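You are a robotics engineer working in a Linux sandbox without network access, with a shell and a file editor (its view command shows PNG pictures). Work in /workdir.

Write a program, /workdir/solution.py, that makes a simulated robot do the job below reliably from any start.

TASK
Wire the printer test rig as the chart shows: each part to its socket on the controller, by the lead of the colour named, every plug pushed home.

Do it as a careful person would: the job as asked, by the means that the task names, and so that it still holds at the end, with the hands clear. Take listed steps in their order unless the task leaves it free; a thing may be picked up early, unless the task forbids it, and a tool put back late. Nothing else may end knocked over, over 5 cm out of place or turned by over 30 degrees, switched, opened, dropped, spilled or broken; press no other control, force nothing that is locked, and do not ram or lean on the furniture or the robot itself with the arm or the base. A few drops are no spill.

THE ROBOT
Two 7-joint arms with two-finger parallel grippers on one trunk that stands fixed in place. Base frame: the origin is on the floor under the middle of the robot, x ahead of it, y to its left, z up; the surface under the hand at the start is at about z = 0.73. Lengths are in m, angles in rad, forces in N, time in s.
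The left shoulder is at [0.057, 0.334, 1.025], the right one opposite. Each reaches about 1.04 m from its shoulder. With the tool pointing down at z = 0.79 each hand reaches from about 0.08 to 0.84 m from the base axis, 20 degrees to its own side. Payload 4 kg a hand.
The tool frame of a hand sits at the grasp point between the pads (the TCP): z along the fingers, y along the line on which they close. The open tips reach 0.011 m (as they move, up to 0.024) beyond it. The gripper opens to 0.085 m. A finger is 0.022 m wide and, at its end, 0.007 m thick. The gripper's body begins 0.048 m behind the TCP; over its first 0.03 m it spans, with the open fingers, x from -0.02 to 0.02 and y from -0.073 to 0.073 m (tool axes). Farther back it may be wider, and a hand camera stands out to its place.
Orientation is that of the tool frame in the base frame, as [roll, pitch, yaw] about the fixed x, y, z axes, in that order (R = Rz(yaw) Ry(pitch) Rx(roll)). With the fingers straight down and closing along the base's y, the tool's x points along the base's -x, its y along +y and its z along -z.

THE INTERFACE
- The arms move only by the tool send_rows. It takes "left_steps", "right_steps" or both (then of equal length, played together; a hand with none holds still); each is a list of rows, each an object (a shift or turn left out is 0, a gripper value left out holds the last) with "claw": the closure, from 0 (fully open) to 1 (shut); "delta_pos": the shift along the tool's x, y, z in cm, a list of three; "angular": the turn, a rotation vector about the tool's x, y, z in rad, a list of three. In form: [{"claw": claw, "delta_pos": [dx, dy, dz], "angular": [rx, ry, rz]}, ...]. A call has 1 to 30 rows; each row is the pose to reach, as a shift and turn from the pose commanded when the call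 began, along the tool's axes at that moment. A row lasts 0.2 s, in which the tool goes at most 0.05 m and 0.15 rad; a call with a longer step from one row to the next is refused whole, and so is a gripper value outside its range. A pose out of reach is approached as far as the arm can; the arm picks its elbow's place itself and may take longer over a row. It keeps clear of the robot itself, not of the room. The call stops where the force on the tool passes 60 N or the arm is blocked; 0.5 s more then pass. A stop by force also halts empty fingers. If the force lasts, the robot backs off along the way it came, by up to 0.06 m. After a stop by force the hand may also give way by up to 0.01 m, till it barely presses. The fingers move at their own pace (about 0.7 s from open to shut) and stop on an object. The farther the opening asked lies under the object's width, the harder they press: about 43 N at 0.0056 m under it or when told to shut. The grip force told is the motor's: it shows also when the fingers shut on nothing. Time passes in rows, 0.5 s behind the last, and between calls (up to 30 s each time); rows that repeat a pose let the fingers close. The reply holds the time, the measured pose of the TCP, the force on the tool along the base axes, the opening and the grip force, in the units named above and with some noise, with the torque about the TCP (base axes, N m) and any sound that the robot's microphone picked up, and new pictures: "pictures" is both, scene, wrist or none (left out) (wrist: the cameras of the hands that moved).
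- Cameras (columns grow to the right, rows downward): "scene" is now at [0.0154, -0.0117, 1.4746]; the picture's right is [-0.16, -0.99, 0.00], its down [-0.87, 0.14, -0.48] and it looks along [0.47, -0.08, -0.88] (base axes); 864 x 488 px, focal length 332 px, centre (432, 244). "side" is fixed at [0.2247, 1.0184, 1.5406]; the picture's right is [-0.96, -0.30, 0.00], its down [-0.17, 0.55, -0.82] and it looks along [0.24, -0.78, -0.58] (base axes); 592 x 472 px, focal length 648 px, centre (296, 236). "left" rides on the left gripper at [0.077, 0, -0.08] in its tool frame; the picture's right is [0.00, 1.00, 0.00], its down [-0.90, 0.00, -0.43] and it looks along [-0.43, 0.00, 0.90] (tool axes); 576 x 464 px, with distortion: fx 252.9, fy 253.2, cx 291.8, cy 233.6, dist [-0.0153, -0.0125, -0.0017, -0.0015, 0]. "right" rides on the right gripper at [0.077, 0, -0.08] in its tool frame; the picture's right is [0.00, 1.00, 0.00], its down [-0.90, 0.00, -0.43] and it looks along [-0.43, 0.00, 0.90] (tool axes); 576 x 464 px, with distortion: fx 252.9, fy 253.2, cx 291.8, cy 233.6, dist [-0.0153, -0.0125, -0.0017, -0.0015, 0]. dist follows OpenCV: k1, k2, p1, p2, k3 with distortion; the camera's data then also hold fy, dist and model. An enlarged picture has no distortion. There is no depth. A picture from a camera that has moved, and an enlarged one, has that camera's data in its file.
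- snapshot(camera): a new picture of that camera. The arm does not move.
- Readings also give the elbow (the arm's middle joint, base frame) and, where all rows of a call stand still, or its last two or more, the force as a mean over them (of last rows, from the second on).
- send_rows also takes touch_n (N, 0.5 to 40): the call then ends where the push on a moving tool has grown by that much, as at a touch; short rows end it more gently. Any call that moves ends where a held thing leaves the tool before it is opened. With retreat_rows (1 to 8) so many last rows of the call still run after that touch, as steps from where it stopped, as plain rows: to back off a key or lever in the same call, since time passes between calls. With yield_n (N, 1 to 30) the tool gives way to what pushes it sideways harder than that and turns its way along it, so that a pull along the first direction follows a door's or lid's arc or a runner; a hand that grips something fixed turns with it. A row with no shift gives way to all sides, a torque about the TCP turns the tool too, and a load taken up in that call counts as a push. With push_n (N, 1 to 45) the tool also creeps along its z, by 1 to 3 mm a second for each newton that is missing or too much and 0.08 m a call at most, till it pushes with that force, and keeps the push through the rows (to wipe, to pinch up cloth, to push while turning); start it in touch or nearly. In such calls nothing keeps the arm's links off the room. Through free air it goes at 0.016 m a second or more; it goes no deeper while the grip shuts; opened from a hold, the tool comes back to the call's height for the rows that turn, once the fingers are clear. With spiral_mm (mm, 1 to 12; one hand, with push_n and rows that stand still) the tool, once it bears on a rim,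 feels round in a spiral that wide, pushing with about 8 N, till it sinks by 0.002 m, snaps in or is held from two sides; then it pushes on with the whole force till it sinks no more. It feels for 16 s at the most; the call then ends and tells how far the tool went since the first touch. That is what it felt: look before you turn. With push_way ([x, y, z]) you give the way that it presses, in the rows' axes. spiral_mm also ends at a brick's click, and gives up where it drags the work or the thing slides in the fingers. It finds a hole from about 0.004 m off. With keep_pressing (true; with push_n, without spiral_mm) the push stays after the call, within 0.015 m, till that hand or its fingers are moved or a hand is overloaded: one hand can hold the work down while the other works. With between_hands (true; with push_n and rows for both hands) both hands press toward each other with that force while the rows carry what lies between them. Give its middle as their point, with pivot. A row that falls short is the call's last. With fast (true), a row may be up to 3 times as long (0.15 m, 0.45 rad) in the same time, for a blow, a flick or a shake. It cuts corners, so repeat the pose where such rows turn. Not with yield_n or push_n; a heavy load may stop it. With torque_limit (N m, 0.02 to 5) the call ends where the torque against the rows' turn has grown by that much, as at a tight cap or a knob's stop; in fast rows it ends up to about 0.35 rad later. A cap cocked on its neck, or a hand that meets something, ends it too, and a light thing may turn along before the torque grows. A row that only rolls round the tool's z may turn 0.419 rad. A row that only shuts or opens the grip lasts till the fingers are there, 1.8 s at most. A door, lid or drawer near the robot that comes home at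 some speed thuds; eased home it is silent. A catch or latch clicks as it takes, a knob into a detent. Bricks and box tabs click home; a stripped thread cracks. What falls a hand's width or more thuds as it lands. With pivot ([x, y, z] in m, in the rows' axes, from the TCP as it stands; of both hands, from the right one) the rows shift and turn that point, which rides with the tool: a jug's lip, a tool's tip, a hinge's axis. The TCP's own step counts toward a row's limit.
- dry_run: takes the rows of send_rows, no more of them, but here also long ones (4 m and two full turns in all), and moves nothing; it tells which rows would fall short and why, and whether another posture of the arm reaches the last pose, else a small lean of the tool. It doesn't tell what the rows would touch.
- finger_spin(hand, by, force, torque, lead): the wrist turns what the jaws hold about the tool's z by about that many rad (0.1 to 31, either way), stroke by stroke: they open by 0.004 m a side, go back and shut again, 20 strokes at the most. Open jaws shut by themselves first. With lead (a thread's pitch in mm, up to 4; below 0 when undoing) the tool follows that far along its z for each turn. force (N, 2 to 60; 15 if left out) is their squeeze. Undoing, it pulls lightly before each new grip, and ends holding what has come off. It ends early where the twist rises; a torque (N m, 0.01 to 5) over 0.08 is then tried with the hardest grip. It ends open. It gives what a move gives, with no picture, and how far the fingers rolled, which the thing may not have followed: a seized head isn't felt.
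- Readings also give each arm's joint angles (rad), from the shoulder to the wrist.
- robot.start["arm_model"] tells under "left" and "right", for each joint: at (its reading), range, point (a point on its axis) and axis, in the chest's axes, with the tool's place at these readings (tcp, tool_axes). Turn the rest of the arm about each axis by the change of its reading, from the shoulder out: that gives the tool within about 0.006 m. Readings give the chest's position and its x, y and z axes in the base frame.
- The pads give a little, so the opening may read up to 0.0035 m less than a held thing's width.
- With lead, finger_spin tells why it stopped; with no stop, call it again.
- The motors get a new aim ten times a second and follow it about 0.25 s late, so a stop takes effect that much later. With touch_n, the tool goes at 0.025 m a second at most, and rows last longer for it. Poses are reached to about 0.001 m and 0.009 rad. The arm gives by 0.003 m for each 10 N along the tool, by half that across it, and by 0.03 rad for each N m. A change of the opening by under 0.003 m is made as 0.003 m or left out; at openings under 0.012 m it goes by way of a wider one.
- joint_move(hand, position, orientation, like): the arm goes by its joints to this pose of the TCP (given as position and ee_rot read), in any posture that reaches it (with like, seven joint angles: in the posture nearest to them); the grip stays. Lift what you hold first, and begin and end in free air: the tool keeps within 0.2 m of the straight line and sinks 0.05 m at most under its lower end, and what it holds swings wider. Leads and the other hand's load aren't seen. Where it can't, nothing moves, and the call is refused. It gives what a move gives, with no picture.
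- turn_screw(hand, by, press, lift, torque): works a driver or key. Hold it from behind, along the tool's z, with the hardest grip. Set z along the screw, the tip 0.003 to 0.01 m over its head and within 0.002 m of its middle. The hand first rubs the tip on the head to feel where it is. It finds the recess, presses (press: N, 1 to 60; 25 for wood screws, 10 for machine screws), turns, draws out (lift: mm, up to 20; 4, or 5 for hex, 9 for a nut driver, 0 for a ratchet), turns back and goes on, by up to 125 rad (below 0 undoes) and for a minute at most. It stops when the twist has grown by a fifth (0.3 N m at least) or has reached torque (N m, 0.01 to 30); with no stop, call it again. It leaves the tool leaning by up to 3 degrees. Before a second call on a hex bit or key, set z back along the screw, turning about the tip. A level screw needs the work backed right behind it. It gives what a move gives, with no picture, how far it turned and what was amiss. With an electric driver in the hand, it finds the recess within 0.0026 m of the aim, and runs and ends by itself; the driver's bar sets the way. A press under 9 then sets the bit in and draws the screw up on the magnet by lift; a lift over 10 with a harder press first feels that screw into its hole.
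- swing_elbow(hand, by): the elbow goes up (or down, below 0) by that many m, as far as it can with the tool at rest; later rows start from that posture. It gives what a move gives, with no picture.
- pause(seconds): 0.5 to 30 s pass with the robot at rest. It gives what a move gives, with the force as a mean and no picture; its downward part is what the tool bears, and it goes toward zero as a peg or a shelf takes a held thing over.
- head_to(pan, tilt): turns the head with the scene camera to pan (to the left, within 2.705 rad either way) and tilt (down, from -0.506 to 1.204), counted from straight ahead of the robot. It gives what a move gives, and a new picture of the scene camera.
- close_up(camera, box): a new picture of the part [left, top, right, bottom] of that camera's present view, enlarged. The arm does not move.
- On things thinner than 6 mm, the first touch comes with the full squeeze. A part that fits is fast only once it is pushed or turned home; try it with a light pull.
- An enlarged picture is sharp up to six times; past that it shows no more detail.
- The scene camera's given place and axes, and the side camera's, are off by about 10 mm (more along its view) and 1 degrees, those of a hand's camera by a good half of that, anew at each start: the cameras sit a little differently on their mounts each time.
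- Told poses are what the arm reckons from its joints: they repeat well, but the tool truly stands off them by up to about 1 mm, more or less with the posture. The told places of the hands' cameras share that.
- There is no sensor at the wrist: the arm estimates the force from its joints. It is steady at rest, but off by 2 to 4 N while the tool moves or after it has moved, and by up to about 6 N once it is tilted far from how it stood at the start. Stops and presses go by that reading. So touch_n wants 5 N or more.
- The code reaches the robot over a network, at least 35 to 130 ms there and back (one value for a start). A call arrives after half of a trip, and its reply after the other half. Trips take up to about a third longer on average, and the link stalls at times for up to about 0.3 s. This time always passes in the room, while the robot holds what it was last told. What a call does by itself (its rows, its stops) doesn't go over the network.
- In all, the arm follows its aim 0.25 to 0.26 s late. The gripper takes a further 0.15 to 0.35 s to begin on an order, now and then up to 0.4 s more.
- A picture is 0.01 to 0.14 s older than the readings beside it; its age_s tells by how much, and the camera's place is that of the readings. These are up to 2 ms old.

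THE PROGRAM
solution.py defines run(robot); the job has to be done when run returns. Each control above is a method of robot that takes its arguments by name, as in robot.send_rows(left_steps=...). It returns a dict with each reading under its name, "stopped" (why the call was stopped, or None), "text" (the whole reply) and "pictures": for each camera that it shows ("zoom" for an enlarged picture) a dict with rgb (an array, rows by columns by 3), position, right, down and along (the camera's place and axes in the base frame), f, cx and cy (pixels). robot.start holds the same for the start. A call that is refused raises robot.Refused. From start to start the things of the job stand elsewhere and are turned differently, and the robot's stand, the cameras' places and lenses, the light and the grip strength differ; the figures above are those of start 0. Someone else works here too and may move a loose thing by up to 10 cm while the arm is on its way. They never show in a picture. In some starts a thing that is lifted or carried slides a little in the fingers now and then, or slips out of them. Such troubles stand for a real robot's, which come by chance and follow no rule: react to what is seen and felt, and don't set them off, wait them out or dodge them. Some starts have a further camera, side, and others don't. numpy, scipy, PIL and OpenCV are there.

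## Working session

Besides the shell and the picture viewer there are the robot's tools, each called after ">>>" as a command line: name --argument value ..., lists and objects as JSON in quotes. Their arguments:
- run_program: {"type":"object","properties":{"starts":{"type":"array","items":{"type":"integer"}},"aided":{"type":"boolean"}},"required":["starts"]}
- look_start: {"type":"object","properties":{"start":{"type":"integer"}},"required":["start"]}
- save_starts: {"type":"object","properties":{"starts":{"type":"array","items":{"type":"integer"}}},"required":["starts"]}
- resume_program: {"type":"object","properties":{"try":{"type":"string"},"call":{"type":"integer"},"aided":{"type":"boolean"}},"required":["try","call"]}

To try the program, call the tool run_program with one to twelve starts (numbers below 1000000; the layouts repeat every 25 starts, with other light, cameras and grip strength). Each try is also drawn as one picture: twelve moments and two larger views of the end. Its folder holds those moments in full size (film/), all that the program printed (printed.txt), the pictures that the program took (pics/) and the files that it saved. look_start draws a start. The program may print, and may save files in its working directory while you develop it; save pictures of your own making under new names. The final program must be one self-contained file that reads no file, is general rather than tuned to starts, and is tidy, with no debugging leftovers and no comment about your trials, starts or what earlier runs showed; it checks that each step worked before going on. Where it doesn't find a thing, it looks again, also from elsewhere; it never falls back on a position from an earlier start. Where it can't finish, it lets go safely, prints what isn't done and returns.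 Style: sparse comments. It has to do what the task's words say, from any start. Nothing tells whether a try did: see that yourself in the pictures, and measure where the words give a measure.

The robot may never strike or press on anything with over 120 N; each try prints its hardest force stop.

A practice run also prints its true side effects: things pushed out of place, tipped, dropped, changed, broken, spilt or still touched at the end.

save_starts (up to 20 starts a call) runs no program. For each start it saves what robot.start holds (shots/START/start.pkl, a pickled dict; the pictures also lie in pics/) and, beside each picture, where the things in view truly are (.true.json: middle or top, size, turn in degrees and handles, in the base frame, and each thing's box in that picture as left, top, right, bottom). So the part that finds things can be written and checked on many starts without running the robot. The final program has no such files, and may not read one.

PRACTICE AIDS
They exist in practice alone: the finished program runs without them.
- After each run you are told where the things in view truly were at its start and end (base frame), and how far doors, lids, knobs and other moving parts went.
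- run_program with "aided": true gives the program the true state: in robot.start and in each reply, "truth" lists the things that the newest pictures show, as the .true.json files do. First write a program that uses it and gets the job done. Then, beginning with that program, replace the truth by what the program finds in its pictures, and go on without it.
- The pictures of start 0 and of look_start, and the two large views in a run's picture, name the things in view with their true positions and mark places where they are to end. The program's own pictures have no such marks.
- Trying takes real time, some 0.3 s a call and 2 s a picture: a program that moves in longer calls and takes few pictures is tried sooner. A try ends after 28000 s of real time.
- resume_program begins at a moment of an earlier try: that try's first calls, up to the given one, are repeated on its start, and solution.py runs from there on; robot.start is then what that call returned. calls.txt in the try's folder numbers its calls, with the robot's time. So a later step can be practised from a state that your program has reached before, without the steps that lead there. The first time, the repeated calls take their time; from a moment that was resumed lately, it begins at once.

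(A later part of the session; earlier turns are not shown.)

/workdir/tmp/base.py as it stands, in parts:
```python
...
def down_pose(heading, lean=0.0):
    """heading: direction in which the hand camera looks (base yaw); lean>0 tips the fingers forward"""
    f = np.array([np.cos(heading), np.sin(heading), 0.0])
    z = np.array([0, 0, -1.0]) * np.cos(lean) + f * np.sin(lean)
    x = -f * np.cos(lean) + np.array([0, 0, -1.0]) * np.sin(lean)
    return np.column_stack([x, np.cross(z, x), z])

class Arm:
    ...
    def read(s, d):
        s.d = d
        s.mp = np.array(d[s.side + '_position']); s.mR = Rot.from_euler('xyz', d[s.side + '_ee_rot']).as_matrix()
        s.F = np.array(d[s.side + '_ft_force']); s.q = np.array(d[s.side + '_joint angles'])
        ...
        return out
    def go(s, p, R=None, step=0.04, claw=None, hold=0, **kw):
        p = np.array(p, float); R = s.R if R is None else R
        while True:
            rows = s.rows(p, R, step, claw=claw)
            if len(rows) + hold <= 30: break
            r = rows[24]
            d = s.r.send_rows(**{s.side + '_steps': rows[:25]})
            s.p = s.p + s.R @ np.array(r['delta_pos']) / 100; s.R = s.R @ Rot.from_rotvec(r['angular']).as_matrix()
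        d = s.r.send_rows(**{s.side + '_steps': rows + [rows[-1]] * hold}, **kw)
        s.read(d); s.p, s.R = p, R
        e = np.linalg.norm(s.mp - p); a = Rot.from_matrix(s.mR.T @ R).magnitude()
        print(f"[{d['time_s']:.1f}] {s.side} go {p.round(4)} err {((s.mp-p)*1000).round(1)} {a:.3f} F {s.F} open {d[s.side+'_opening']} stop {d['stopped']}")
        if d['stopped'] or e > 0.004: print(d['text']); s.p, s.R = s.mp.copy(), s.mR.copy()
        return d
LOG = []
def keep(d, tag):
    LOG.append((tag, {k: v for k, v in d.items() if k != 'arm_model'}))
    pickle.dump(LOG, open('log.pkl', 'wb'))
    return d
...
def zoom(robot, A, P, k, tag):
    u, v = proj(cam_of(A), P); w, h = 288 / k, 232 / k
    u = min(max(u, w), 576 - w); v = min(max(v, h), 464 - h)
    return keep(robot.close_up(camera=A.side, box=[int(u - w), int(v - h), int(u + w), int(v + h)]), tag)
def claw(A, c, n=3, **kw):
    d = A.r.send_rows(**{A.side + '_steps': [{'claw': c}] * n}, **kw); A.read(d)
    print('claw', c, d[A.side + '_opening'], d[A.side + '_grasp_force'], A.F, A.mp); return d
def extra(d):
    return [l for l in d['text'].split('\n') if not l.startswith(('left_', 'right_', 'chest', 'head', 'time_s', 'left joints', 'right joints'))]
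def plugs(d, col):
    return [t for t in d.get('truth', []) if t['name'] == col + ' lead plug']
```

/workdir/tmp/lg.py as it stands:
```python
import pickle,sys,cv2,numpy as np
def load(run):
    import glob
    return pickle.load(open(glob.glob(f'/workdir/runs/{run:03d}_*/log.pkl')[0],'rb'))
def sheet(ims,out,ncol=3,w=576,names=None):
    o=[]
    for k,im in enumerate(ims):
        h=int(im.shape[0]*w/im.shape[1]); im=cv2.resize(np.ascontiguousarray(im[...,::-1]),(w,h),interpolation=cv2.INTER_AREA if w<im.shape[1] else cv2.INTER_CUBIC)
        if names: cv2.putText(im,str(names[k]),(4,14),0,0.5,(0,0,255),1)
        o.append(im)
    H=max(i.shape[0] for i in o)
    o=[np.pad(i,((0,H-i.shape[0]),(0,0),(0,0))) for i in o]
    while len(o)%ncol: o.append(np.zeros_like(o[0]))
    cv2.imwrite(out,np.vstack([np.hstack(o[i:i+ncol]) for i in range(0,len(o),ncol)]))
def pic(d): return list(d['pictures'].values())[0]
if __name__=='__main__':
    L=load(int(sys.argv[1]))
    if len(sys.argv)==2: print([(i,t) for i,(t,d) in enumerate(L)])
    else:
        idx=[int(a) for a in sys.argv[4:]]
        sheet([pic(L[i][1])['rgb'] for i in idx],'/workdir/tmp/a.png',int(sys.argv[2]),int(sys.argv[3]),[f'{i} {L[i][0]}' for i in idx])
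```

View /workdir/tmp/a.png

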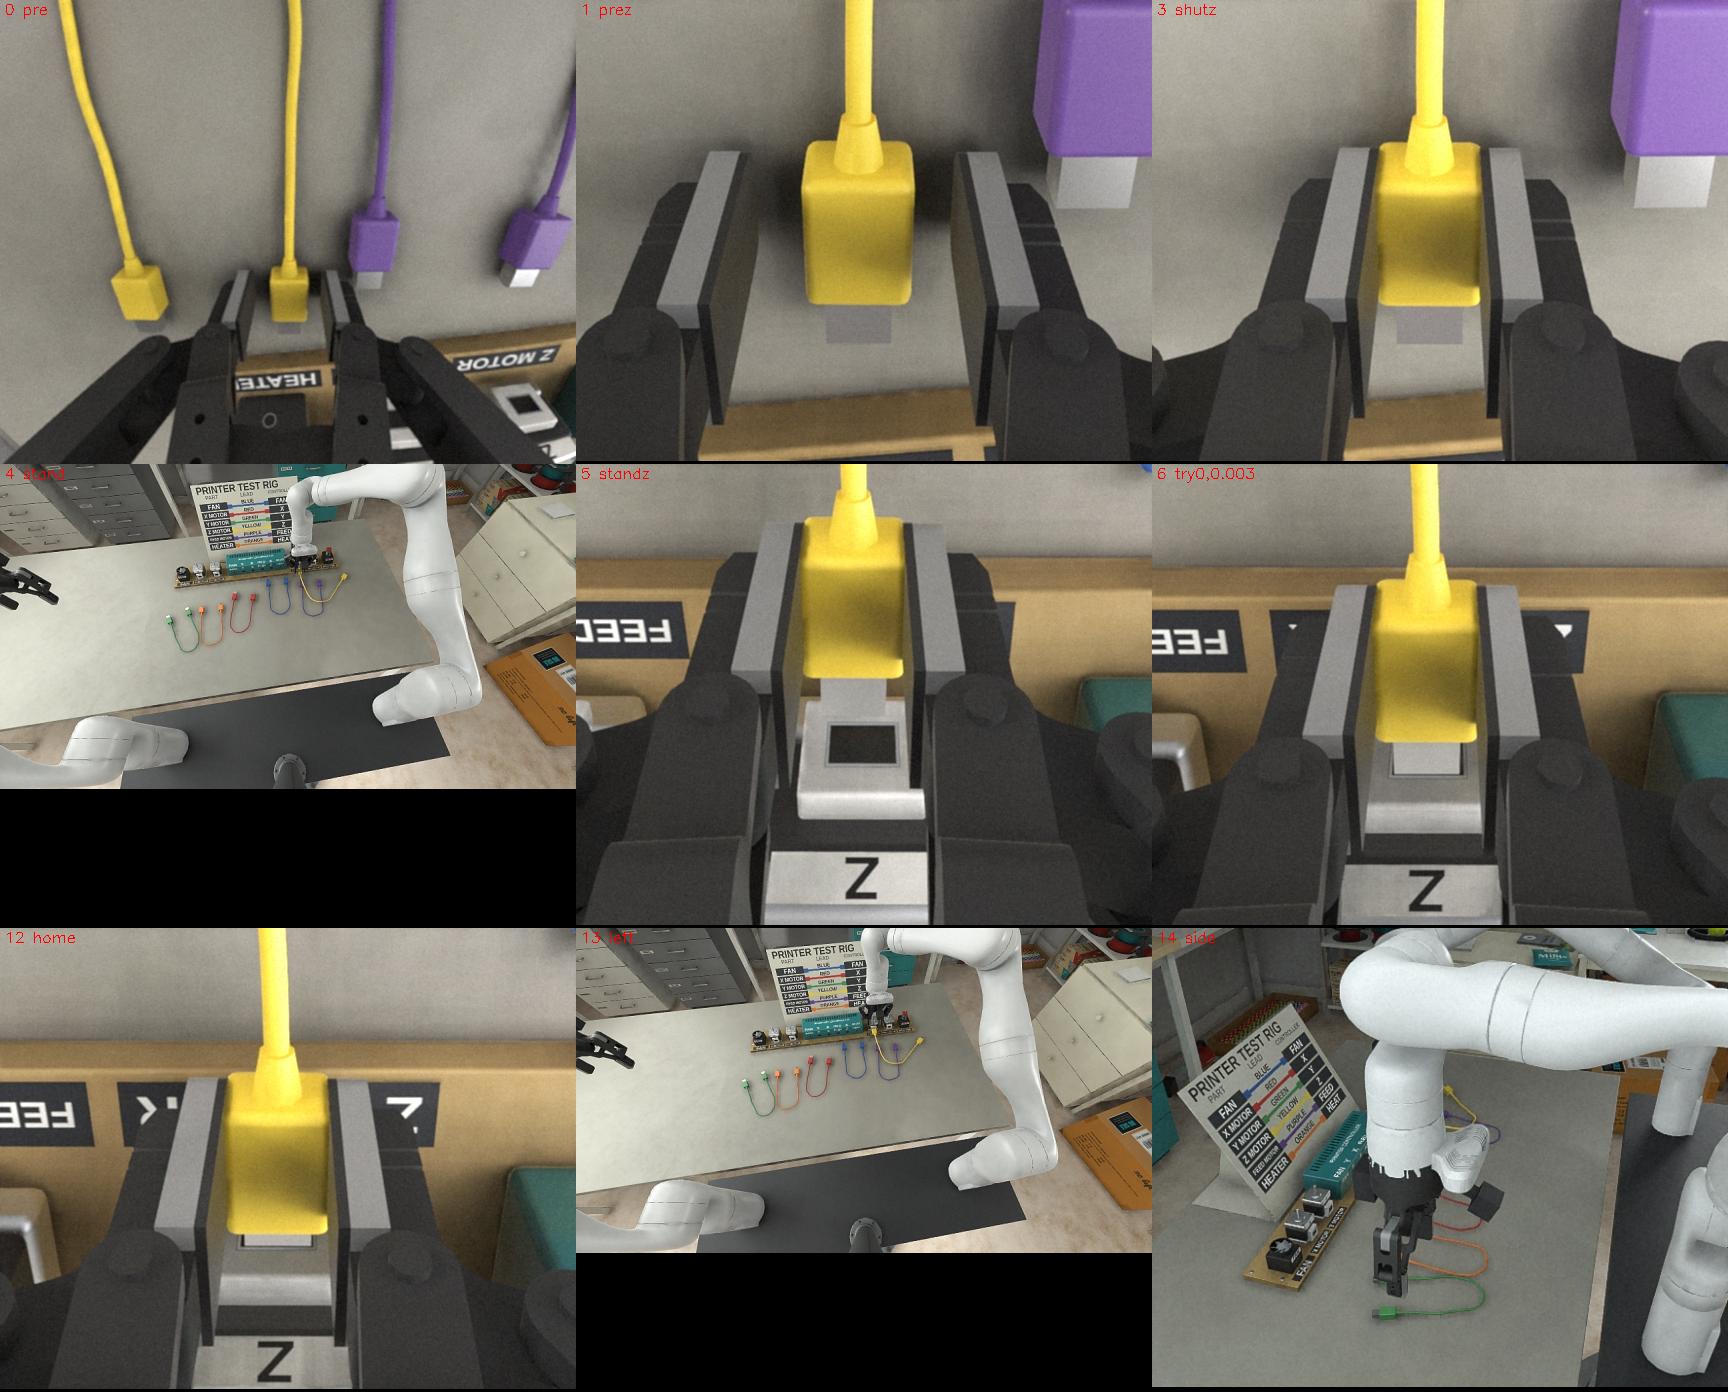

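```bash
cd /workdir; python3 - <<'E'
s=open('tmp/base.py').read()
s=s.replace("""        if d['stopped'] or e > 0.004: print(d['text']); s.p, s.R = s.mp.copy(), s.mR.copy()
""","""        if d['stopped'] or (sync and not kw.get('push_n')): s.p, s.R = s.mp.copy(), s.mR.copy()
        if extra(d): print('   ', extra(d))
""").replace("claw=None, hold=0, **kw):","claw=None, hold=0, sync=True, **kw):").replace("stop {d['stopped']}","")
open('tmp/base.py','w').write(s)
E
cat tmp/base.py > solution.py; cat >> solution.py <<'E'
def short(d, col):
    print('   ', [(t['centre'], t['yaw'], t['tilt'], t['foot_top_z']) for t in plugs(d, col)])
def pick(R, c, yaw, back):
    a = np.radians(yaw + 90); f = np.array([np.cos(a), np.sin(a), 0])
    g = np.array([c[0], c[1], 0]) - f * back
    R.go(g + [0, 0, 0.80], down_pose(a), claw=0.62)
    R.go(g + [0, 0, 0.7555], down_pose(a), step=0.02, hold=1)
    R.go(g + [0, 0, 0.7555], down_pose(a), hold=1)
    claw(R, 1.0); z = R.mp[2]
    R.go(g + [0, 0, 0.79], step=0.02); return z
def run(robot):
    R, L = Arm(robot, 'right'), Arm(robot, 'left')
    L.go([0.35, 0.6, 1.05])
    z = pick(R, [0.62, -0.275], -97, 0.0045)
    S = np.array([0.691, 0.0198 - 0.175, z + 0.025])
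    R.go(S - [0.032, 0, 0], down_pose(0), step=0.02, hold=1)
    R.go(S - [0.032, 0, 0], down_pose(0), step=0.02, hold=1)
    for k in range(18):
        d = R.go(R.p + [0.002, 0, 0], hold=2, sync=False); print('   ', ((R.mp - S) * 1000).round(1), d.get('right_mean force'), d['right_torque'])
        if R.F[0] < -42: break
    short(zoom(robot, R, [0.675, S[1], 0.762], 3, f'home'), 'yellow')
    for k in range(5):
        d = R.go(R.p - [0.002, 0, 0], hold=2, sync=False); print('   ', ((R.mp - S) * 1000).round(1), d.get('right_mean force'))
        if R.F[0] > -2: break
    claw(R, 0.62)
    d = keep(R.go(R.p + [0, 0, 0.05], step=0.02, pictures='wrist'), 'left'); short(d, 'yellow')
    zoom(robot, R, [0.675, S[1], 0.762], 3, f'home')
    z = pick(R, [0.627, -0.093], -91, 0.003)
    S = np.array([0.691, 0.0198 - 0.1, z + 0.025])
    R.go(S - [0.035, 0, 0], down_pose(0), step=0.02, hold=1)
    R.go(S - [0.035, 0, 0], down_pose(0), step=0.02, hold=1)
    short(zoom(robot, R, [0.675, S[1], 0.762], 3, f'stand'), 'blue')
    R.go(S - [0.028, 0, 0], down_pose(0), step=0.02, hold=1)
    for k in range(18):
        d = R.go(R.p + [0.002, 0, 0], hold=2, sync=False); print('   ', ((R.mp - S) * 1000).round(1), d.get('right_mean force'), d['right_torque'])
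        if R.F[0] < -42: break
    short(zoom(robot, R, [0.675, S[1], 0.762], 3, f'home'), 'blue')
    for k in range(22):
        d = R.go(R.p - [0.002, 0, 0], hold=2, sync=False); print('   ', ((R.mp - S) * 1000).round(1), d.get('right_mean force'))
        if R.mp[0] - S[0] < -0.028: break
    R.go(R.mp - [0.03, 0, 0])
    for zz in (0.9, 1.0, 1.1, 1.2):
        d = R.go([0.55, -0.08, zz], down_pose(0), hold=3); d = keep(robot.snapshot(camera='side'), 'dangle'); short(d, 'blue')
    d = R.go([0.42, -0.1, 1.15], hold=3)
    for zz in (1.0, 0.9, 0.8, 0.76):
        d = R.go([0.42, -0.1, zz], down_pose(0), step=0.02, hold=3); d = keep(robot.snapshot(camera='side'), 'lay'); short(d, 'blue')
    claw(R, 0.6); R.go([0.42, -0.1, 0.9])
    d = keep(robot.snapshot(camera='side'), 'lay'); short(d, 'blue')
E
```

```text
(no output)
```

>>> run_program --starts '[0]' --aided true

```text
start 0: the program ran to its end; ended at 119 s after 103 calls; force stops 0; side effects: none; picture: runs/005_start0/film.png
truly, at the start (base frame, m): blue test lead middle [0.53, -0.053, 0.733]; blue lead plug middle [0.629, -0.017, 0.737], turned -91.0 degrees; blue lead plug middle [0.627, -0.093, 0.737], turned -91.0 degrees; red test lead middle [0.476, 0.11, 0.733]; red lead plug middle [0.582, 0.128, 0.737], turned -101.0 degrees; red lead plug middle [0.567, 0.053, 0.737], turned -101.0 degrees; green test lead middle [0.426, 0.314, 0.733]; green lead plug middle [0.507, 0.384, 0.737], turned -70.0 degrees; green lead plug middle [0.533, 0.313, 0.737], turned -70.0 degrees; yellow test lead middle [0.516, -0.3, 0.733]; yellow lead plug middle [0.62, -0.275, 0.737], turned -97.0 degrees; yellow lead plug middle [0.61, -0.351, 0.737], turned -97.0 degrees; purple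 test lead middle [0.5, -0.185, 0.733]; purple lead plug middle [0.603, -0.158, 0.737], turned -97.0 degrees; purple lead plug middle [0.595, -0.234, 0.737], turned -97.0 degrees; orange test lead middle [0.437, 0.224, 0.733]
truly, at the end (base frame, m): blue test lead middle [0.313, -0.094, 0.734]; blue lead plug middle [0.396, -0.064, 0.737], turned -97.0 degrees; blue lead plug middle [0.421, -0.101, 0.738], turned -77.0 degrees; red test lead middle [0.476, 0.11, 0.733]; red lead plug middle [0.582, 0.128, 0.737], turned -101.0 degrees; red lead plug middle [0.567, 0.053, 0.737], turned -101.0 degrees; green test lead middle [0.426, 0.314, 0.733]; green lead plug middle [0.507, 0.384, 0.737], turned -70.0 degrees; green lead plug middle [0.533, 0.313, 0.737], turned -70.0 degrees; yellow test lead middle [0.564, -0.22, 0.742]; yellow lead plug middle [0.679, -0.155, 0.762], turned -90.0 degrees; yellow lead plug middle [0.614, -0.348, 0.737], turned -136.0 degrees; purple test lead middle [0.5, -0.185, 0.733]; purple lead plug middle [0.603, -0.158, 0.737], turned -97.0 degrees; purple lead plug middle [0.595, -0.234, 0.737], turned -97.0 degrees; orange test lead middle [0.437, 0.224, 0.733]
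.7802] err [ 0.1  0.3 -0.2] 0.006 F [-1.3  1.3 -2. ] open 0.018 
    ['heard: pop']
    [-27.8  -0.5  -0.5] [12.25, 5.46, -5.91]
[96.3] right go [ 0.6611 -0.081   0.7802] err [0.6 0.2 0.5] 0.006 F [ 0.4  1.3 -1.1] open 0.018 
    [-29.3  -0.6   0.2] [0.23, 1.25, -1.14]
[97.2] right go [ 0.6317 -0.0808  0.7807] err [ 0.6 -0.3 -0.1] 0.006 F [ 0.5  1.6 -1.4] open 0.018 
[99.2] right go [ 0.55 -0.08  0.9 ] err [-0.1  0.1  0.1] 0.002 F [ 0.1  0.7 -1.8] open 0.018 
    [([0.622, -0.006, 0.739], -56.0, 90, [0.73, 0.748]), ([0.553, -0.08, 0.882], -90.0, 92, [0.874, 0.889])]
[101.0] right go [ 0.55 -0.08  1.  ] err [-0.4  0.   0.2] 0.002 F [ 0.4  1.6 -1.4] open 0.018 
    [([0.594, -0.012, 0.744], 17.0, 55, [0.725, 0.764]), ([0.552, -0.08, 0.982], -90.0, 92, [0.974, 0.99])]
[102.8] right go [ 0.55 -0.08  1.1 ] err [-0.3 -0.6  0.2] 0.002 F [-0.8  1.2  0.2] open 0.018 
    [([0.421, -0.102, 0.777], 88.0, 11, [0.754, 0.801]), ([0.552, -0.08, 1.082], -90.0, 92, [1.074, 1.09])]
[104.7] right go [ 0.55 -0.08  1.2 ] err [ -0.6   1.  -17.8] 0.004 F [ 1.3  1.3 -0.1] open 0.018 
    ['right hand out of reach, approached as far as the arm can: row 3 (row 3: joint 6 at its end (1 is at the shoulder); short by 0.018 m and 0.0 rad)']
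    [([0.506, -0.057, 0.849], 73.0, 10, [0.826, 0.873]), ([0.553, -0.079, 1.164], -90.0, 92, [1.156, 1.172])]
[106.8] right go [ 0.42 -0.1   1.15] err [ 0.2 -0.9 -0.6] 0.002 F [1.3 1.7 0.1] open 0.018 
[109.6] right go [ 0.42 -0.1   1.  ] err [0.1 0.3 0.1] 0.005 F [ 0.5  1.2 -1.7] open 0.018 
    [([0.374, -0.083, 0.746], 32.0, 47, [0.724, 0.768]), ([0.423, -0.099, 0.982], -90.0, 92, [0.974, 0.99])]
[112.1] right go [ 0.42 -0.1   0.9 ] err [ 0.1 -0.1 -0.4] 0.007 F [0.3 0.8 0.1] open 0.018 
    [([0.38, -0.068, 0.739], 3.0, 89, [0.73, 0.748]), ([0.422, -0.1, 0.881], -90.0, 92, [0.874, 0.889])]
[114.3] right go [ 0.42 -0.1   0.8 ] err [0.3 0.4 0.2] 0.006 F [1.  0.4 0.2] open 0.018 
    [([0.396, -0.064, 0.737], -97.0, 90, [0.73, 0.744]), ([0.423, -0.099, 0.782], -90.0, 92, [0.774, 0.79])]
[116.2] right go [ 0.42 -0.1   0.76] err [ 0.1 -0.1  0.2] 0.003 F [ 0.   1.2 -0.9] open 0.018 
    [([0.396, -0.064, 0.737], -97.0, 90, [0.73, 0.744]), ([0.423, -0.1, 0.742], -90.0, 92, [0.734, 0.75])]
claw 0.6 0.0336 0.0 [ 0.   1.2 -0.7] [ 0.4201 -0.1001  0.7602]
[119.3] right go [ 0.42 -0.1   0.9 ] err [-1.1 -0.1  0.2] 0.002 F [ 2.7  1.1 -0.5] open 0.0336 
    [([0.396, -0.064, 0.737], -97.0, 90, [0.73, 0.744]), ([0.421, -0.101, 0.738], -77.0, 84, [0.729, 0.747])]
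```

```bash
cd /workdir; head -150 runs/005_start0/printed.txt | sed 's/right go //; s/open 0.018//' | paste -sd' ' | sed 's/ \(\[[0-9.]*\] \[\)/\n\1/g' | tr -s ' ' | cut -c1-250; python3 tmp/lg.py 5; python3 tmp/lg.py 5 4 440 0 2 3 4 5 6 7 8 9 10 11 13
```

```text
[3.1] left go [0.35 0.6 1.05] err [ 0.1 -1.1 -0.1] 0.000 F [-0.8 0.6 0.9] open 0.0852 
[5.1] [ 0.6155 -0.2745 0.8 ] err [ 0.9 1.1 -0.4] 0.005 F [ 0.1 -0.9 -1.2] open 0.0319 
[6.5] [ 0.6155 -0.2745 0.7555] err [-0.4 -0.2 0.7] 0.006 F [ 0.1 1.1 -0.2] open 0.0319 
[7.4] [ 0.6155 -0.2745 0.7555] err [-0.6 -0.4 -0.3] 0.007 F [ 0.2 1.5 -0.5] open 0.0319 claw 1.0 0.018 42.5 [ 0.2 1.5 -0.5] [ 0.6149 -0.2748 0.7552]
[10.0] [ 0.6155 -0.2745 0.79 ] err [0.3 0.3 0.3] 0.000 F [ 0.9 2. -1.8] 
[12.1] [ 0.659 -0.1552 0.7802] err [-0.2 -0. -1.2] 0.006 F [-1.5 0. -2.4] 
[13.1] [ 0.659 -0.1552 0.7802] err [-0.2 -0.2 0.5] 0.005 F [-0.8 0.6 -2.3] 
[14.3] [ 0.6608 -0.1554 0.7807] err [ 0.1 0.1 -0.1] 0.002 F [-0.6 1.2 -1.9] [-30.1 -0.1 0.4] [-0.54, 1.03, -1.82] [-0.24, -0.2, -0.13]
[15.4] [ 0.6628 -0.1554 0.7807] err [ 0.1 -0.2 -0.5] 0.002 F [ 0.2 1.5 -1.9] [-28.1 -0.4 0. ] [0.24, 1.33, -1.68] [-0.31, 0.02, -0.11]
[16.6] [ 0.6648 -0.1554 0.7807] err [-0.7 -0.1 -0.3] 0.006 F [-2.5 0.1 -1.4] [-26.9 -0.3 0.2] [-2.55, 0.2, -1.35] [-0.26, 0.01, -0.14]
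[17.8] [ 0.6668 -0.1554 0.7807] err [-1.3 0. -0.5] 0.006 F [-4.7 0.4 0. ] [-25.5 -0.2 0. ] [-4.88, -0.06, -0.12] [-0.29, -0.12, -0.12]
[18.9] [ 0.6688 -0.1554 0.7807] err [-1. 0.2 -0.6] 0.006 F [-4.7 0.1 0.2] [-23.2 -0. -0.1] [-4.65, 0.08, 0.14] [-0.31, 0.01, -0.04]
[20.1] [ 0.6708 -0.1554 0.7807] err [-2.6 0.2 -0.6] 0.008 F [-6.3 -0.4 1. ] [-22.8 -0. -0.1] [-6.32, -0.35, 1.06] [-0.29, 0.01, -0.01]
[21.3] [ 0.6728 -0.1554 0.7807] err [-4. 0.2 -0.3] 0.011 F [-9.1 -0.5 1.9] [-22.2 -0. 0.2] [-9.09, -0.48, 1.97] [-0.28, 0.11, -0.07]
[22.4] [ 0.6748 -0.1554 0.7807] err [-5.2 0. -0.4] 0.013 F [-10.9 -0.7 2.3] [-21.4 -0.2 0.1] [-10.98, -0.7, 2.33] [-0.33, 0.16, -0.05]
[23.6] [ 0.6768 -0.1554 0.7807] err [-4.8 0.4 -0.4] 0.013 F [-10.3 -0.4 1.4] [-19. 0.2 0.1] [-12.05, -0.67, 2.04] [-0.29, 0.27, -0.07]
[24.8] [ 0.6788 -0.1554 0.7807] err [-4.6 0.1 -0.2] 0.011 F [-9.7 -0.3 1.5] ['heard: snap'] [-16.8 -0.1 0.3] [-10.15, -0.33, 1.29] [-0.28, 0.15, -0.08]
[25.9] [ 0.6808 -0.1554 0.7807] err [-6.6 0.2 -0.2] 0.013 F [-14.7 -1. 2.8] [-16.8 -0. 0.3] [-14.81, -1.06, 2.8] [-0.29, 0.07, -0.1]
[27.1] [ 0.6828 -0.1554 0.7807] err [-8.5 0.2 -0.2] 0.017 F [-19.1 -2.5 4.5] [-16.7 -0. 0.3] [-19.04, -2.43, 4.34] [-0.29, 0.06, -0.12]
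[28.3] [ 0.6848 -0.1554 0.7807] err [-10.5 0.2 -0.1] 0.021 F [-23.4 -3.1 5.7] [-16.7 -0. 0.4] [-23.2, -3.05, 5.61] [-0.33, 0.08, -0.18]
[29.4] [ 0.6868 -0.1554 0.7807] err [-12.4 0.2 -0.1] 0.024 F [-27.3 -3.7 7.1] [-16.6 -0. 0.4] [-27.19, -3.6, 6.98] [-0.35, 0.12, -0.17]
[30.6] [ 0.6888 -0.1554 0.7807] err [-14.3 0.3 -0.1] 0.029 F [-30.2 -3.9 8.3] [-16.5 0.1 0.4] [-30.06, -3.78, 8.11] [-0.37, 0.14, -0.16]
[31.8] [ 0.6908 -0.1554 0.7807] err [-16.1 0.3 -0.1] 0.033 F [-30.3 -4.2 8.3] [-16.3 0.1 0.4] [-30.39, -4.15, 8.19] [-0.34, 0.13, -0.13]
[33.0] [ 0.6928 -0.1554 0.7807] err [-17.9 0.4 -0.3] 0.039 F [-31. -3. 7.9] [-16.1 0.2 0.2] [-31.1, -3.06, 7.93] [-0.33, 0.15, -0.15]
[34.1] [ 0.6948 -0.1554 0.7807] err [-19.7 0.4 -0.3] 0.045 F [-31.6 -2.1 7.9] [-15.9 0.2 0.2] [-31.7, -2.06, 7.94] [-0.3, 0.15, -0.16] [([0.679, -0.155, 0.762], -90.0, 89, [0.755, 0.77]), ([0.614, -0.348, 0.737], -136.0, 90, [0.73, 0.744])]
[35.4] [ 0.6928 -0.1554 0.7807] err [-17.8 0.4 -0.4] 0.041 F [-30.3 -2.9 7.9] [-16. 0.2 0.1] [-30.42, -2.79, 8.0]
[36.5] [ 0.6908 -0.1554 0.7807] err [-15.8 0.4 -0.4] 0.039 F [-30.1 -3.4 7.9] [-16. 0.2 0.1] [-30.07, -3.38, 7.94]
[37.7] [ 0.6888 -0.1554 0.7807] err [-13.9 0.4 -0.6] 0.031 F [-27. -3.5 6.4] [-16.1 0.2 -0.1] [-27.48, -3.63, 6.54]
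[38.9] [ 0.6868 -0.1554 0.7807] err [-11.9 0.4 -0.7] 0.029 F [-23.7 -3.4 6.2] [-16.1 0.2 -0.2] [-23.93, -3.2, 5.55]
[40.0] [ 0.6848 -0.1554 0.7807] err [-9.9 0.4 -0.7] 0.029 F [-20.8 -2.3 3.9] [-16.1 0.2 -0.2] [-21.28, -2.75, 4.7] claw 0.62 0.0329 0.0 [ 0.2 1.5 -0.6] [ 0.6749 -0.1551 0.7801]
[43.4] [ 0.6848 -0.1554 0.8307] err [0.5 0.5 0. ] 0.004 F [-1.1 2.4 -0.7] open 0.0329 [([0.679, -0.155, 0.762], -90.0, 90, [0.755, 0.769]), ([0.614, -0.348, 0.737], -136.0, 90, [0.73, 0.744])]
[44.8] [ 0.624 -0.0929 0.8 ] err [-0. 0.4 -0.1] 0.004 F [0.2 3.5 0.1] open 0.0329 
[46.2] [ 0.624 -0.0929 0.7555] err [-0. -0.9 -0.3] 0.003 F [ 1.1 0.3 -1.2] open 0.0329 
[47.1] [ 0.624 -0.0929 0.7555] err [0.2 0.4 0. ] 0.005 F [ 1.4 0.6 -1.1] open 0.0329 claw 1.0 0.018 42.5 [ 1.5 0.6 -1.1] [ 0.6243 -0.0924 0.7555]
[49.7] [ 0.624 -0.0929 0.79 ] err [-0.3 0.3 0. ] 0.000 F [-0.7 2. -0.6] 
[50.8] [ 0.656 -0.0802 0.7805] err [ 0. -0.3 0.4] 0.004 F [-0.3 1.3 -1. ] 
[51.8] [ 0.656 -0.0802 0.7805] err [-0.1 0.6 0.1] 0.004 F [ 0.1 1.4 -1.3] [([0.629, -0.017, 0.737], -91.0, 90, [0.73, 0.744]), ([0.659, -0.08, 0.762], -90.0, 90, [0.755, 0.769])]
[52.9] [ 0.663 -0.0802 0.7805] err [ 0.1 -0.8 -0.3] 0.005 F [-0.8 1.8 -0.4] 
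[54.0] [ 0.6651 -0.081 0.7802] err [0. 0.6 0.4] 0.004 F [-1.4 1.7 1.1] [-25.9 -0.2 0.1] [-1.24, 2.37, 0.93] [-0.42, -0.18, -0.17]
[55.2] [ 0.6671 -0.081 0.7802] err [-1.1 0.7 0.5] 0.007 F [-4.1 1.7 1.7] [-25. -0.1 0.2] [-4.07, 1.73, 1.7] [-0.31, -0.24, -0.03]
[56.4] [ 0.6691 -0.081 0.7802] err [-2.4 0.8 0.4] 0.010 F [-5.8 1.7 2.6] [-24.3 0. 0.1] [-5.77, 1.68, 2.65] [-0.41, -0.11, -0.02]
[57.5] [ 0.6711 -0.081 0.7802] err [-3.6 0.8 0.5] 0.011 F [-9. 1. 3.7] [-23.5 0. 0.2] [-8.82, 1.05, 3.58] [-0.37, -0.18, -0.06]
[58.7] [ 0.6731 -0.081 0.7802] err [-5.1 0.8 0.3] 0.015 F [-11.5 0.5 4.4] [-23. 0. 0.] [-11.38, 0.55, 4.37] [-0.37, -0.17, -0.12]
[59.9] [ 0.6751 -0.081 0.7802] err [-6. 0.7 0.4] 0.017 F [-13.4 -0.3 4.8] [-21.9 -0.1 0.1] [-13.4, -0.26, 4.83] [-0.53, -0.24, -0.16]
[61.0] [ 0.6771 -0.081 0.7802] err [-7.5 0.8 0.5] 0.021 F [-17. -1.4 5.6] [-21.4 0. 0.2] [-16.95, -1.41, 5.66] [-0.46, -0.27, -0.17]
[62.2] [ 0.6791 -0.081 0.7802] err [-8.7 1. 0.8] 0.023 F [-21.1 -2.2 7.9] [-20.6 0.2 0.5] [-20.95, -2.25, 7.96] [-0.47, -0.11, -0.22]
[63.4] [ 0.6811 -0.081 0.7802] err [-10.4 1. 0.9] 0.025 F [-23. -2.6 8.7] [-20.3 0.2 0.6] [-23.0, -2.54, 8.76] [-0.42, -0.08, -0.32]
[64.5] [ 0.6831 -0.081 0.7802] err [-8.2 0.8 0.9] 0.022 F [-19.3 -3.2 7.5] ['heard: snap'] [-16.1 0. 0.6] [-19.96, -3.18, 7.67] [-0.38, -0.07, -0.16]
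[65.7] [ 0.6851 -0.081 0.7802] err [-10.2 0.8 0.9] 0.022 F [-21.3 -3.1 6.7] [-16.1 0. 0.6] [-21.23, -3.1, 6.72] [-0.38, -0.16, -0.19]
[66.9] [ 0.6871 -0.081 0.7802] err [-12.2 0.8 0.9] 0.024 F [-25. -3.6 7.6] [-16.1 0. 0.6] [-25.24, -3.72, 7.76] [-0.39, -0.2, -0.22]
[68.0] [ 0.6891 -0.081 0.7802] err [-14.1 0.9 0.9] 0.029 F [-29.7 -5.7 9.8] [-16. 0.1 0.6] [-29.66, -5.7, 9.67] [-0.43, -0.12, -0.21]
[69.2] [ 0.6911 -0.081 0.7802] err [-15.9 0.9 0.9] 0.035 F [-32.2 -5.6 10.3] [-15.8 0.1 0.6] [-32.29, -5.66, 10.28] [-0.43, -0.09, -0.25]
[70.4] [ 0.6931 -0.081 0.7802] err [-17.8 0.9 0.8] 0.040 F [-32.9 -4.7 10.3] [-15.7 0.1 0.5] [-32.98, -4.68, 10.22] [-0.4, -0.07, -0.25]
[71.5] [ 0.6951 -0.081 0.7802] err [-19.5 1.2 0.7] 0.046 F [-33.6 -4.3 9.9] [-15.4 0.4 0.4] [-33.58, -4.27, 9.92] [-0.33, -0.14, -0.3]
[72.7] [ 0.6971 -0.081 0.7802] err [-21.4 1.2 0.7] 0.052 F [-34.1 -3.3 10. ] [-15.3 0.4 0.4] [-34.2, -3.2, 10.01] [-0.31, -0.1, -0.34]
[73.9] [ 0.6991 -0.081 0.7802] err [-23.2 1.2 0.7] 0.059 F [-34.8 -2.1 10.2] [-15.1 0.4 0.4] [-34.8, -2.08, 10.22] [-0.28, -0.1, -0.38] [([0.629, -0.017, 0.737], -91.0, 90, [0.73, 0.744]), ([0.678, -0.08, 0.762], -90.0, 89, [0.755, 0.77])]
[75.1] [ 0.6971 -0.081 0.7802] err [-21.2 1.2 0.6] 0.055 F [-33.3 -2.9 10.3] [-15.1 0.4 0.3] [-33.31, -2.87, 10.29]
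[76.3] [ 0.6951 -0.081 0.7802] err [-19.3 1.2 0.5] 0.051 F [-32.5 -3.9 10.1] [-15.2 0.4 0.2] [-32.52, -3.89, 10.1]
[77.5] [ 0.6931 -0.081 0.7802] err [-17.4 1.1 0.4] 0.044 F [-32.1 -4.4 10.3] [-15.3 0.3 0.1] [-32.14, -4.4, 10.24]
[78.6] [ 0.6911 -0.081 0.7802] err [-15.4 1.1 0.3] 0.041 F [-30.7 -5.6 10.2] [-15.3 0.3 0. ] [-31.19, -5.53, 10.33]
[79.8] [ 0.6891 -0.081 0.7802] err [-13.4 1.1 0.3] 0.041 F [-27.6 -5.1 9.6] [-15.3 0.3 0. ] [-27.54, -5.11, 9.52]
[81.0] [ 0.6871 -0.081 0.7802] err [-11.5 1. 0.3] 0.037 F [-23.6 -3.5 8.1] [-15.4 0.2 0. ] [-23.39, -3.45, 8.1]
[82.1] [ 0.6851 -0.081 0.7802] err [-9.6 1. 0.2] 0.032 F [-20. -3.1 7.2] [-15.5 0.2 -0.1] [-20.01, -3.07, 7.23]
[83.3] [ 0.6831 -0.081 0.7802] err [-7.8 0.8 0. ] 0.027 F [-16. -2.2 5.7] [-15.7 0. -0.3] [-16.09, -2.35, 5.93]
[84.5] [ 0.6811 -0.081 0.7802] err [-5.9 0.7 -0.1] 0.021 F [-12.1 -0.8 4.2] [-15.8 -0.1 -0.4] [-12.21, -0.93, 4.25]
[85.6] [ 0.6791 -0.081 0.7802] err [-4. 0.7 -0.2] 0.016 F [-8.3 -0.3 3. ] [-15.9 -0.1 -0.5] [-8.58, -0.35, 3.15]
[86.8] [ 0.6771 -0.081 0.7802] err [-2.1 0.7 -0.2] 0.014 F [-6.3 0.1 2.4] [-16. -0.1 -0.5] [-6.36, 0.07, 2.42]
[88.0] [ 0.6751 -0.081 0.7802] err [-0.2 0.7 -0.3] 0.010 F [-3.6 0.5 1.3] [-16.1 -0.1 -0.6] [-3.35, 0.6, 1.22]
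[89.2] [ 0.6731 -0.081 0.7802] err [ 1.7 0.7 -0.4] 0.006 F [ 1.8 2.6 -1.5] [-16.2 -0.1 -0.7] [1.9, 2.61, -1.48]
[90.4] [ 0.6711 -0.081 0.7802] err [ 3.6 0.7 -0.5] 0.006 F [ 5.5 3.3 -2.7] [-16.3 -0.1 -0.8] [5.5, 3.27, -2.67]
[91.6] [ 0.6691 -0.081 0.7802] err [ 5.5 0.7 -0.6] 0.008 F [ 9.1 3.9 -4. ] [-16.4 -0.1 -0.9] [9.11, 3.9, -4.0]
[92.8] [ 0.6671 -0.081 0.7802] err [ 7.4 0.6 -0.7] 0.013 F [12.9 5.6 -5.8] [-16.5 -0.2 -1. ] [12.98, 5.6, -5.8]
[94.0] [ 0.6651 -0.081 0.7802] err [ 8.1 0.6 -0.7] 0.014 F [14.2 5.9 -6.7] [-17.8 -0.2 -1. ] [14.69, 6.01, -6.53]
[95.1] [ 0.6631 -0.081 0.7802] err [ 0.1 0.3 -0.2] 0.006 F [-1.3 1.3 -2. ] ['heard: pop'] [-27.8 -0.5 -0.5] [12.25, 5.46, -5.91]
[96.3] [ 0.6611 -0.081 0.7802] err [0.6 0.2 0.5] 0.006 F [ 0.4 1.3 -1.1] [-29.3 -0.6 0.2] [0.23, 1.25, -1.14]
[97.2] [ 0.6317 -0.0808 0.7807] err [ 0.6 -0.3 -0.1] 0.006 F [ 0.5 1.6 -1.4] 
[99.2] [ 0.55 -0.08 0.9 ] err [-0.1 0.1 0.1] 0.002 F [ 0.1 0.7 -1.8] [([0.622, -0.006, 0.739], -56.0, 90, [0.73, 0.748]), ([0.553, -0.08, 0.882], -90.0, 92, [0.874, 0.889])]
[101.0] [ 0.55 -0.08 1. ] err [-0.4 0. 0.2] 0.002 F [ 0.4 1.6 -1.4] [([0.594, -0.012, 0.744], 17.0, 55, [0.725, 0.764]), ([0.552, -0.08, 0.982], -90.0, 92, [0.974, 0.99])]
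[(0, 'home'), (1, 'left'), (2, 'home'), (3, 'stand'), (4, 'home'), (5, 'dangle'), (6, 'dangle'), (7, 'dangle'), (8, 'dangle'), (9, 'lay'), (10, 'lay'), (11, 'lay'), (12, 'lay'), (13, 'lay')]
```

View /workdir/tmp/a.png

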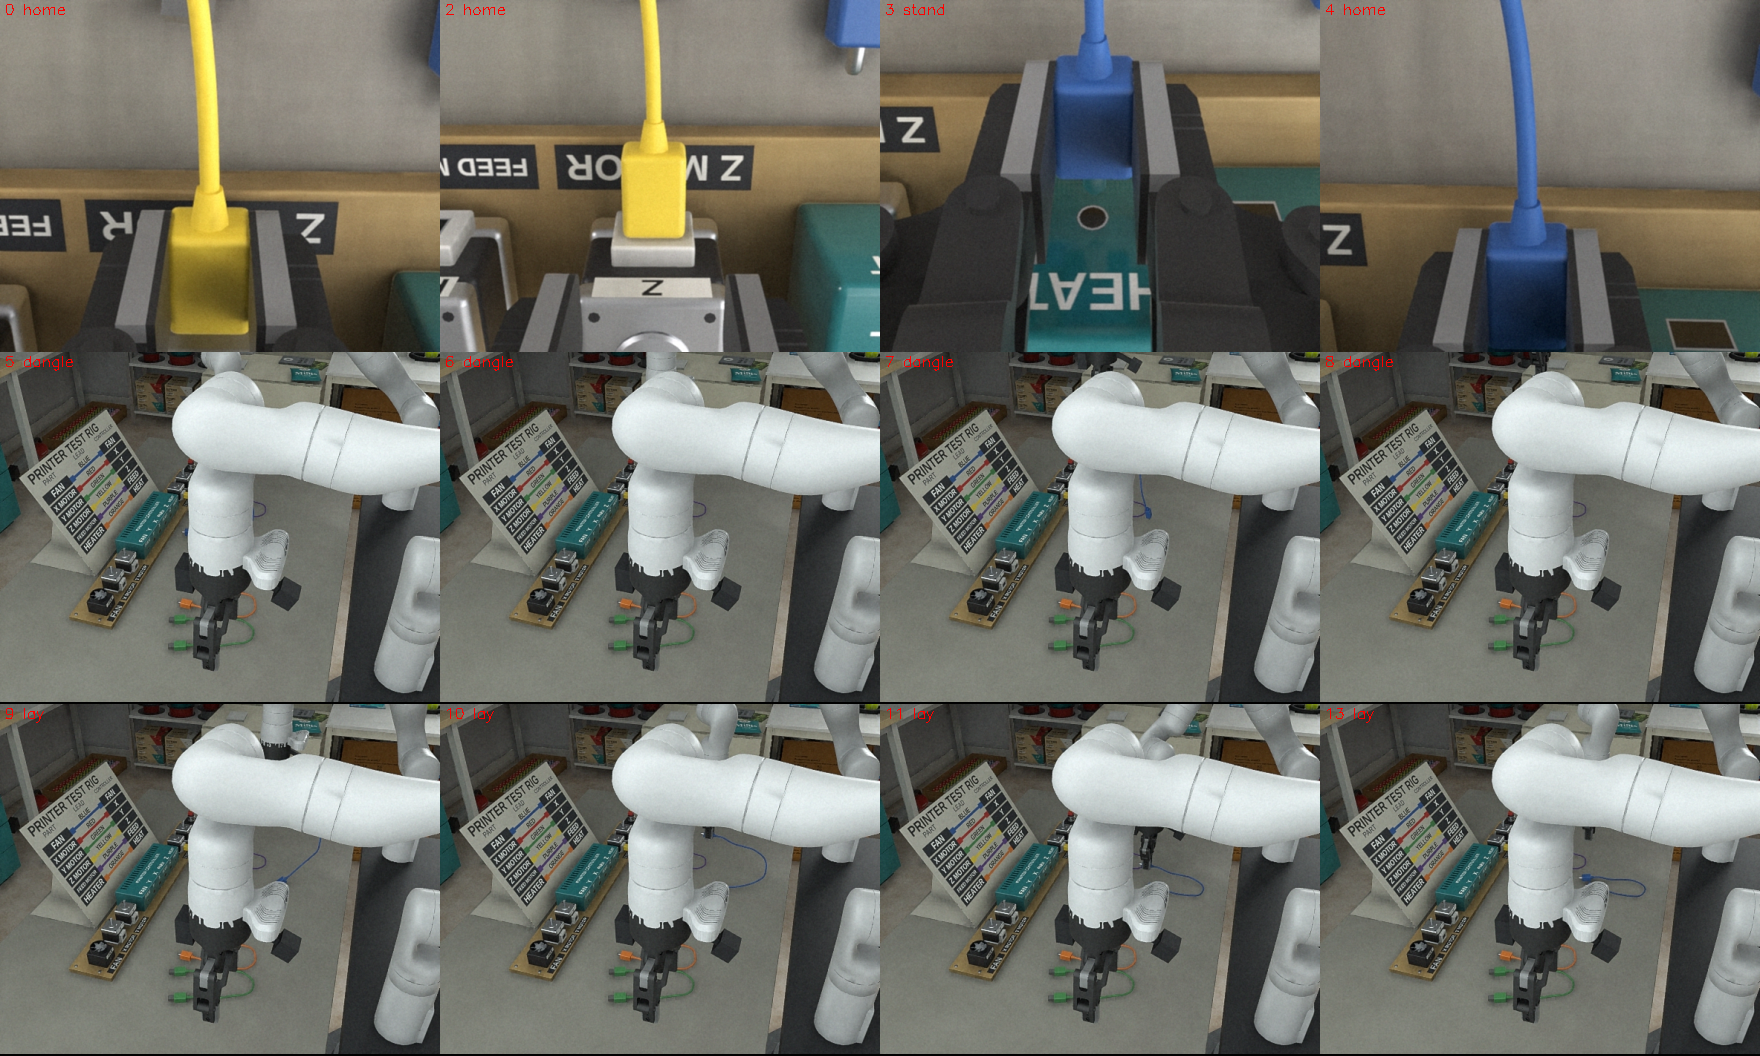

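```bash
cd /workdir; python3 - <<'E'
import sys; sys.path.insert(0,'tmp')
from lg import *
L=load(3)
for i in (20,22,25,27,29,30): print(L[i][1]['right_position'],L[i][1]['right_ee_rot'],L[i][1]['right_joint angles'],L[i][1]['right_elbow'])
import pickle
def hit(c,u,v,z):
    d=c['along']+c['right']*(u-c['cx'])/c['f']+c['down']*(v-c['cy'])/c['f']; return (c['position']+d*(z-c['position'][2])/d[2]).round(3)
c=pickle.load(open('shots/9/start.pkl','rb'))['pictures']['scene']
print([hit(c,*p,0.792) for p in [(402,274),(494,280)]], hit(c,320,305,0.742),hit(c,578,324,0.742))
E
cat tmp/base.py > solution.py; cat >> solution.py <<'E'
def info(A):
    print('    q', A.q, 'elbow', A.d[A.side + '_elbow'])
def run(robot):
    R, L = Arm(robot, 'right'), Arm(robot, 'left')
    L.go([0.42, 0.55, 1.05]); R.go([0.42, -0.55, 1.05])
    keep(robot.head_to(pan=0.0, tilt=0.9), 'head')
    for sg in (1, -1):
        d = robot.dry_run(right_steps=[{'angular': [0, 0, sg * a]} for a in (0.8, 1.6, 2.4, 3.14)]); print(sg, {k: v for k, v in d.items() if k not in ('pictures',)})
        d = robot.dry_run(left_steps=[{'angular': [0, 0, sg * a]} for a in (0.8, 1.6, 2.4, 3.14)]); print(sg, d['text'])
    R.go(R.p, down_pose(-np.pi / 2)); R.go(R.p, down_pose(np.pi)); info(R)
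    L.go(L.p, down_pose(np.pi / 2)); L.go(L.p, down_pose(np.pi)); info(L)
    keep(robot.snapshot(camera='scene'), 'scene'); keep(robot.snapshot(camera='side'), 'side')
    L.go([0.66, 0.45, 1.0]); info(L)
    for p, lean in [((0.68, 0.3, 0.95), 0), ((0.62, 0.3, 0.9), 0.3), ((0.62, 0.15, 0.9), 0.2), ((0.60, 0.15, 0.84), 0.2), ((0.62, 0.05, 0.86), 0.0), ((0.70, 0.1, 0.86), 0), ((0.76, 0.05, 0.86), -0.4)]:
        keep(L.go(p, down_pose(np.pi, lean), pictures='wrist', hold=1), 'L'); info(L)
        keep(robot.snapshot(camera='side'), 'side')
    L.go([0.66, 0.45, 0.95], down_pose(np.pi)); L.go([0.42, 0.55, 1.05])
    R.go([0.66, -0.35, 1.0]); info(R)
    for p, lean in [((0.62, -0.2, 0.9), 0.3), ((0.62, -0.05, 0.9), 0.1), ((0.62, 0.03, 0.86), 0.0), ((0.76, 0.0, 0.86), -0.4)]:
        keep(R.go(p, down_pose(np.pi, lean), pictures='wrist', hold=1), 'R'); info(R)
        keep(robot.snapshot(camera='side'), 'side')
    d = robot.dry_run(right_steps=[{'delta_pos': [10, 0, 0]}, {'delta_pos': [20, 0, 0]}]); print(d['text'])
E
```

```text
[0.6801, -0.2397, 0.8703] [-3.142, 0.004, -3.14] [0.576, 1.121, 1.211, 1.042, 2.135, -1.513, 0.37] [0.385, -0.1301, 1.202]
[0.6, -0.1894, 0.775] [3.142, 0.004, -1.572] [0.717, 1.038, 0.908, 1.443, 2.265, -1.093, 1.932] [0.3399, -0.0962, 1.2339]
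[0.6098, -0.1093, 0.7751] [3.142, 0.004, -1.572] [0.798, 1.087, 0.897, 1.292, 2.279, -1.157, 1.735] [0.3279, -0.067, 1.216]
[0.56, -0.1994, 0.8] [-3.142, 0.002, -0.545] [0.67, 0.859, 0.717, 1.592, 2.482, -0.949, 2.869] [0.3159, -0.1359, 1.2969]
[0.5196, -0.1194, 0.7796] [-3.14, 0.0, -0.345] [0.813, 0.855, 0.641, 1.649, 2.501, -0.855, 2.892] [0.285, -0.1018, 1.298]
[0.4001, -0.2996, 0.9002] [3.14, 0.002, -3.138] [1.075, 0.777, 1.6, 2.094, 2.299, -1.225, 0.902] [0.2129, -0.072, 1.32]
[array([0.599, 0.162, 0.792]), array([ 0.608, -0.098,  0.792])] [0.502 0.382 0.742] [ 0.524 -0.326  0.742]
```

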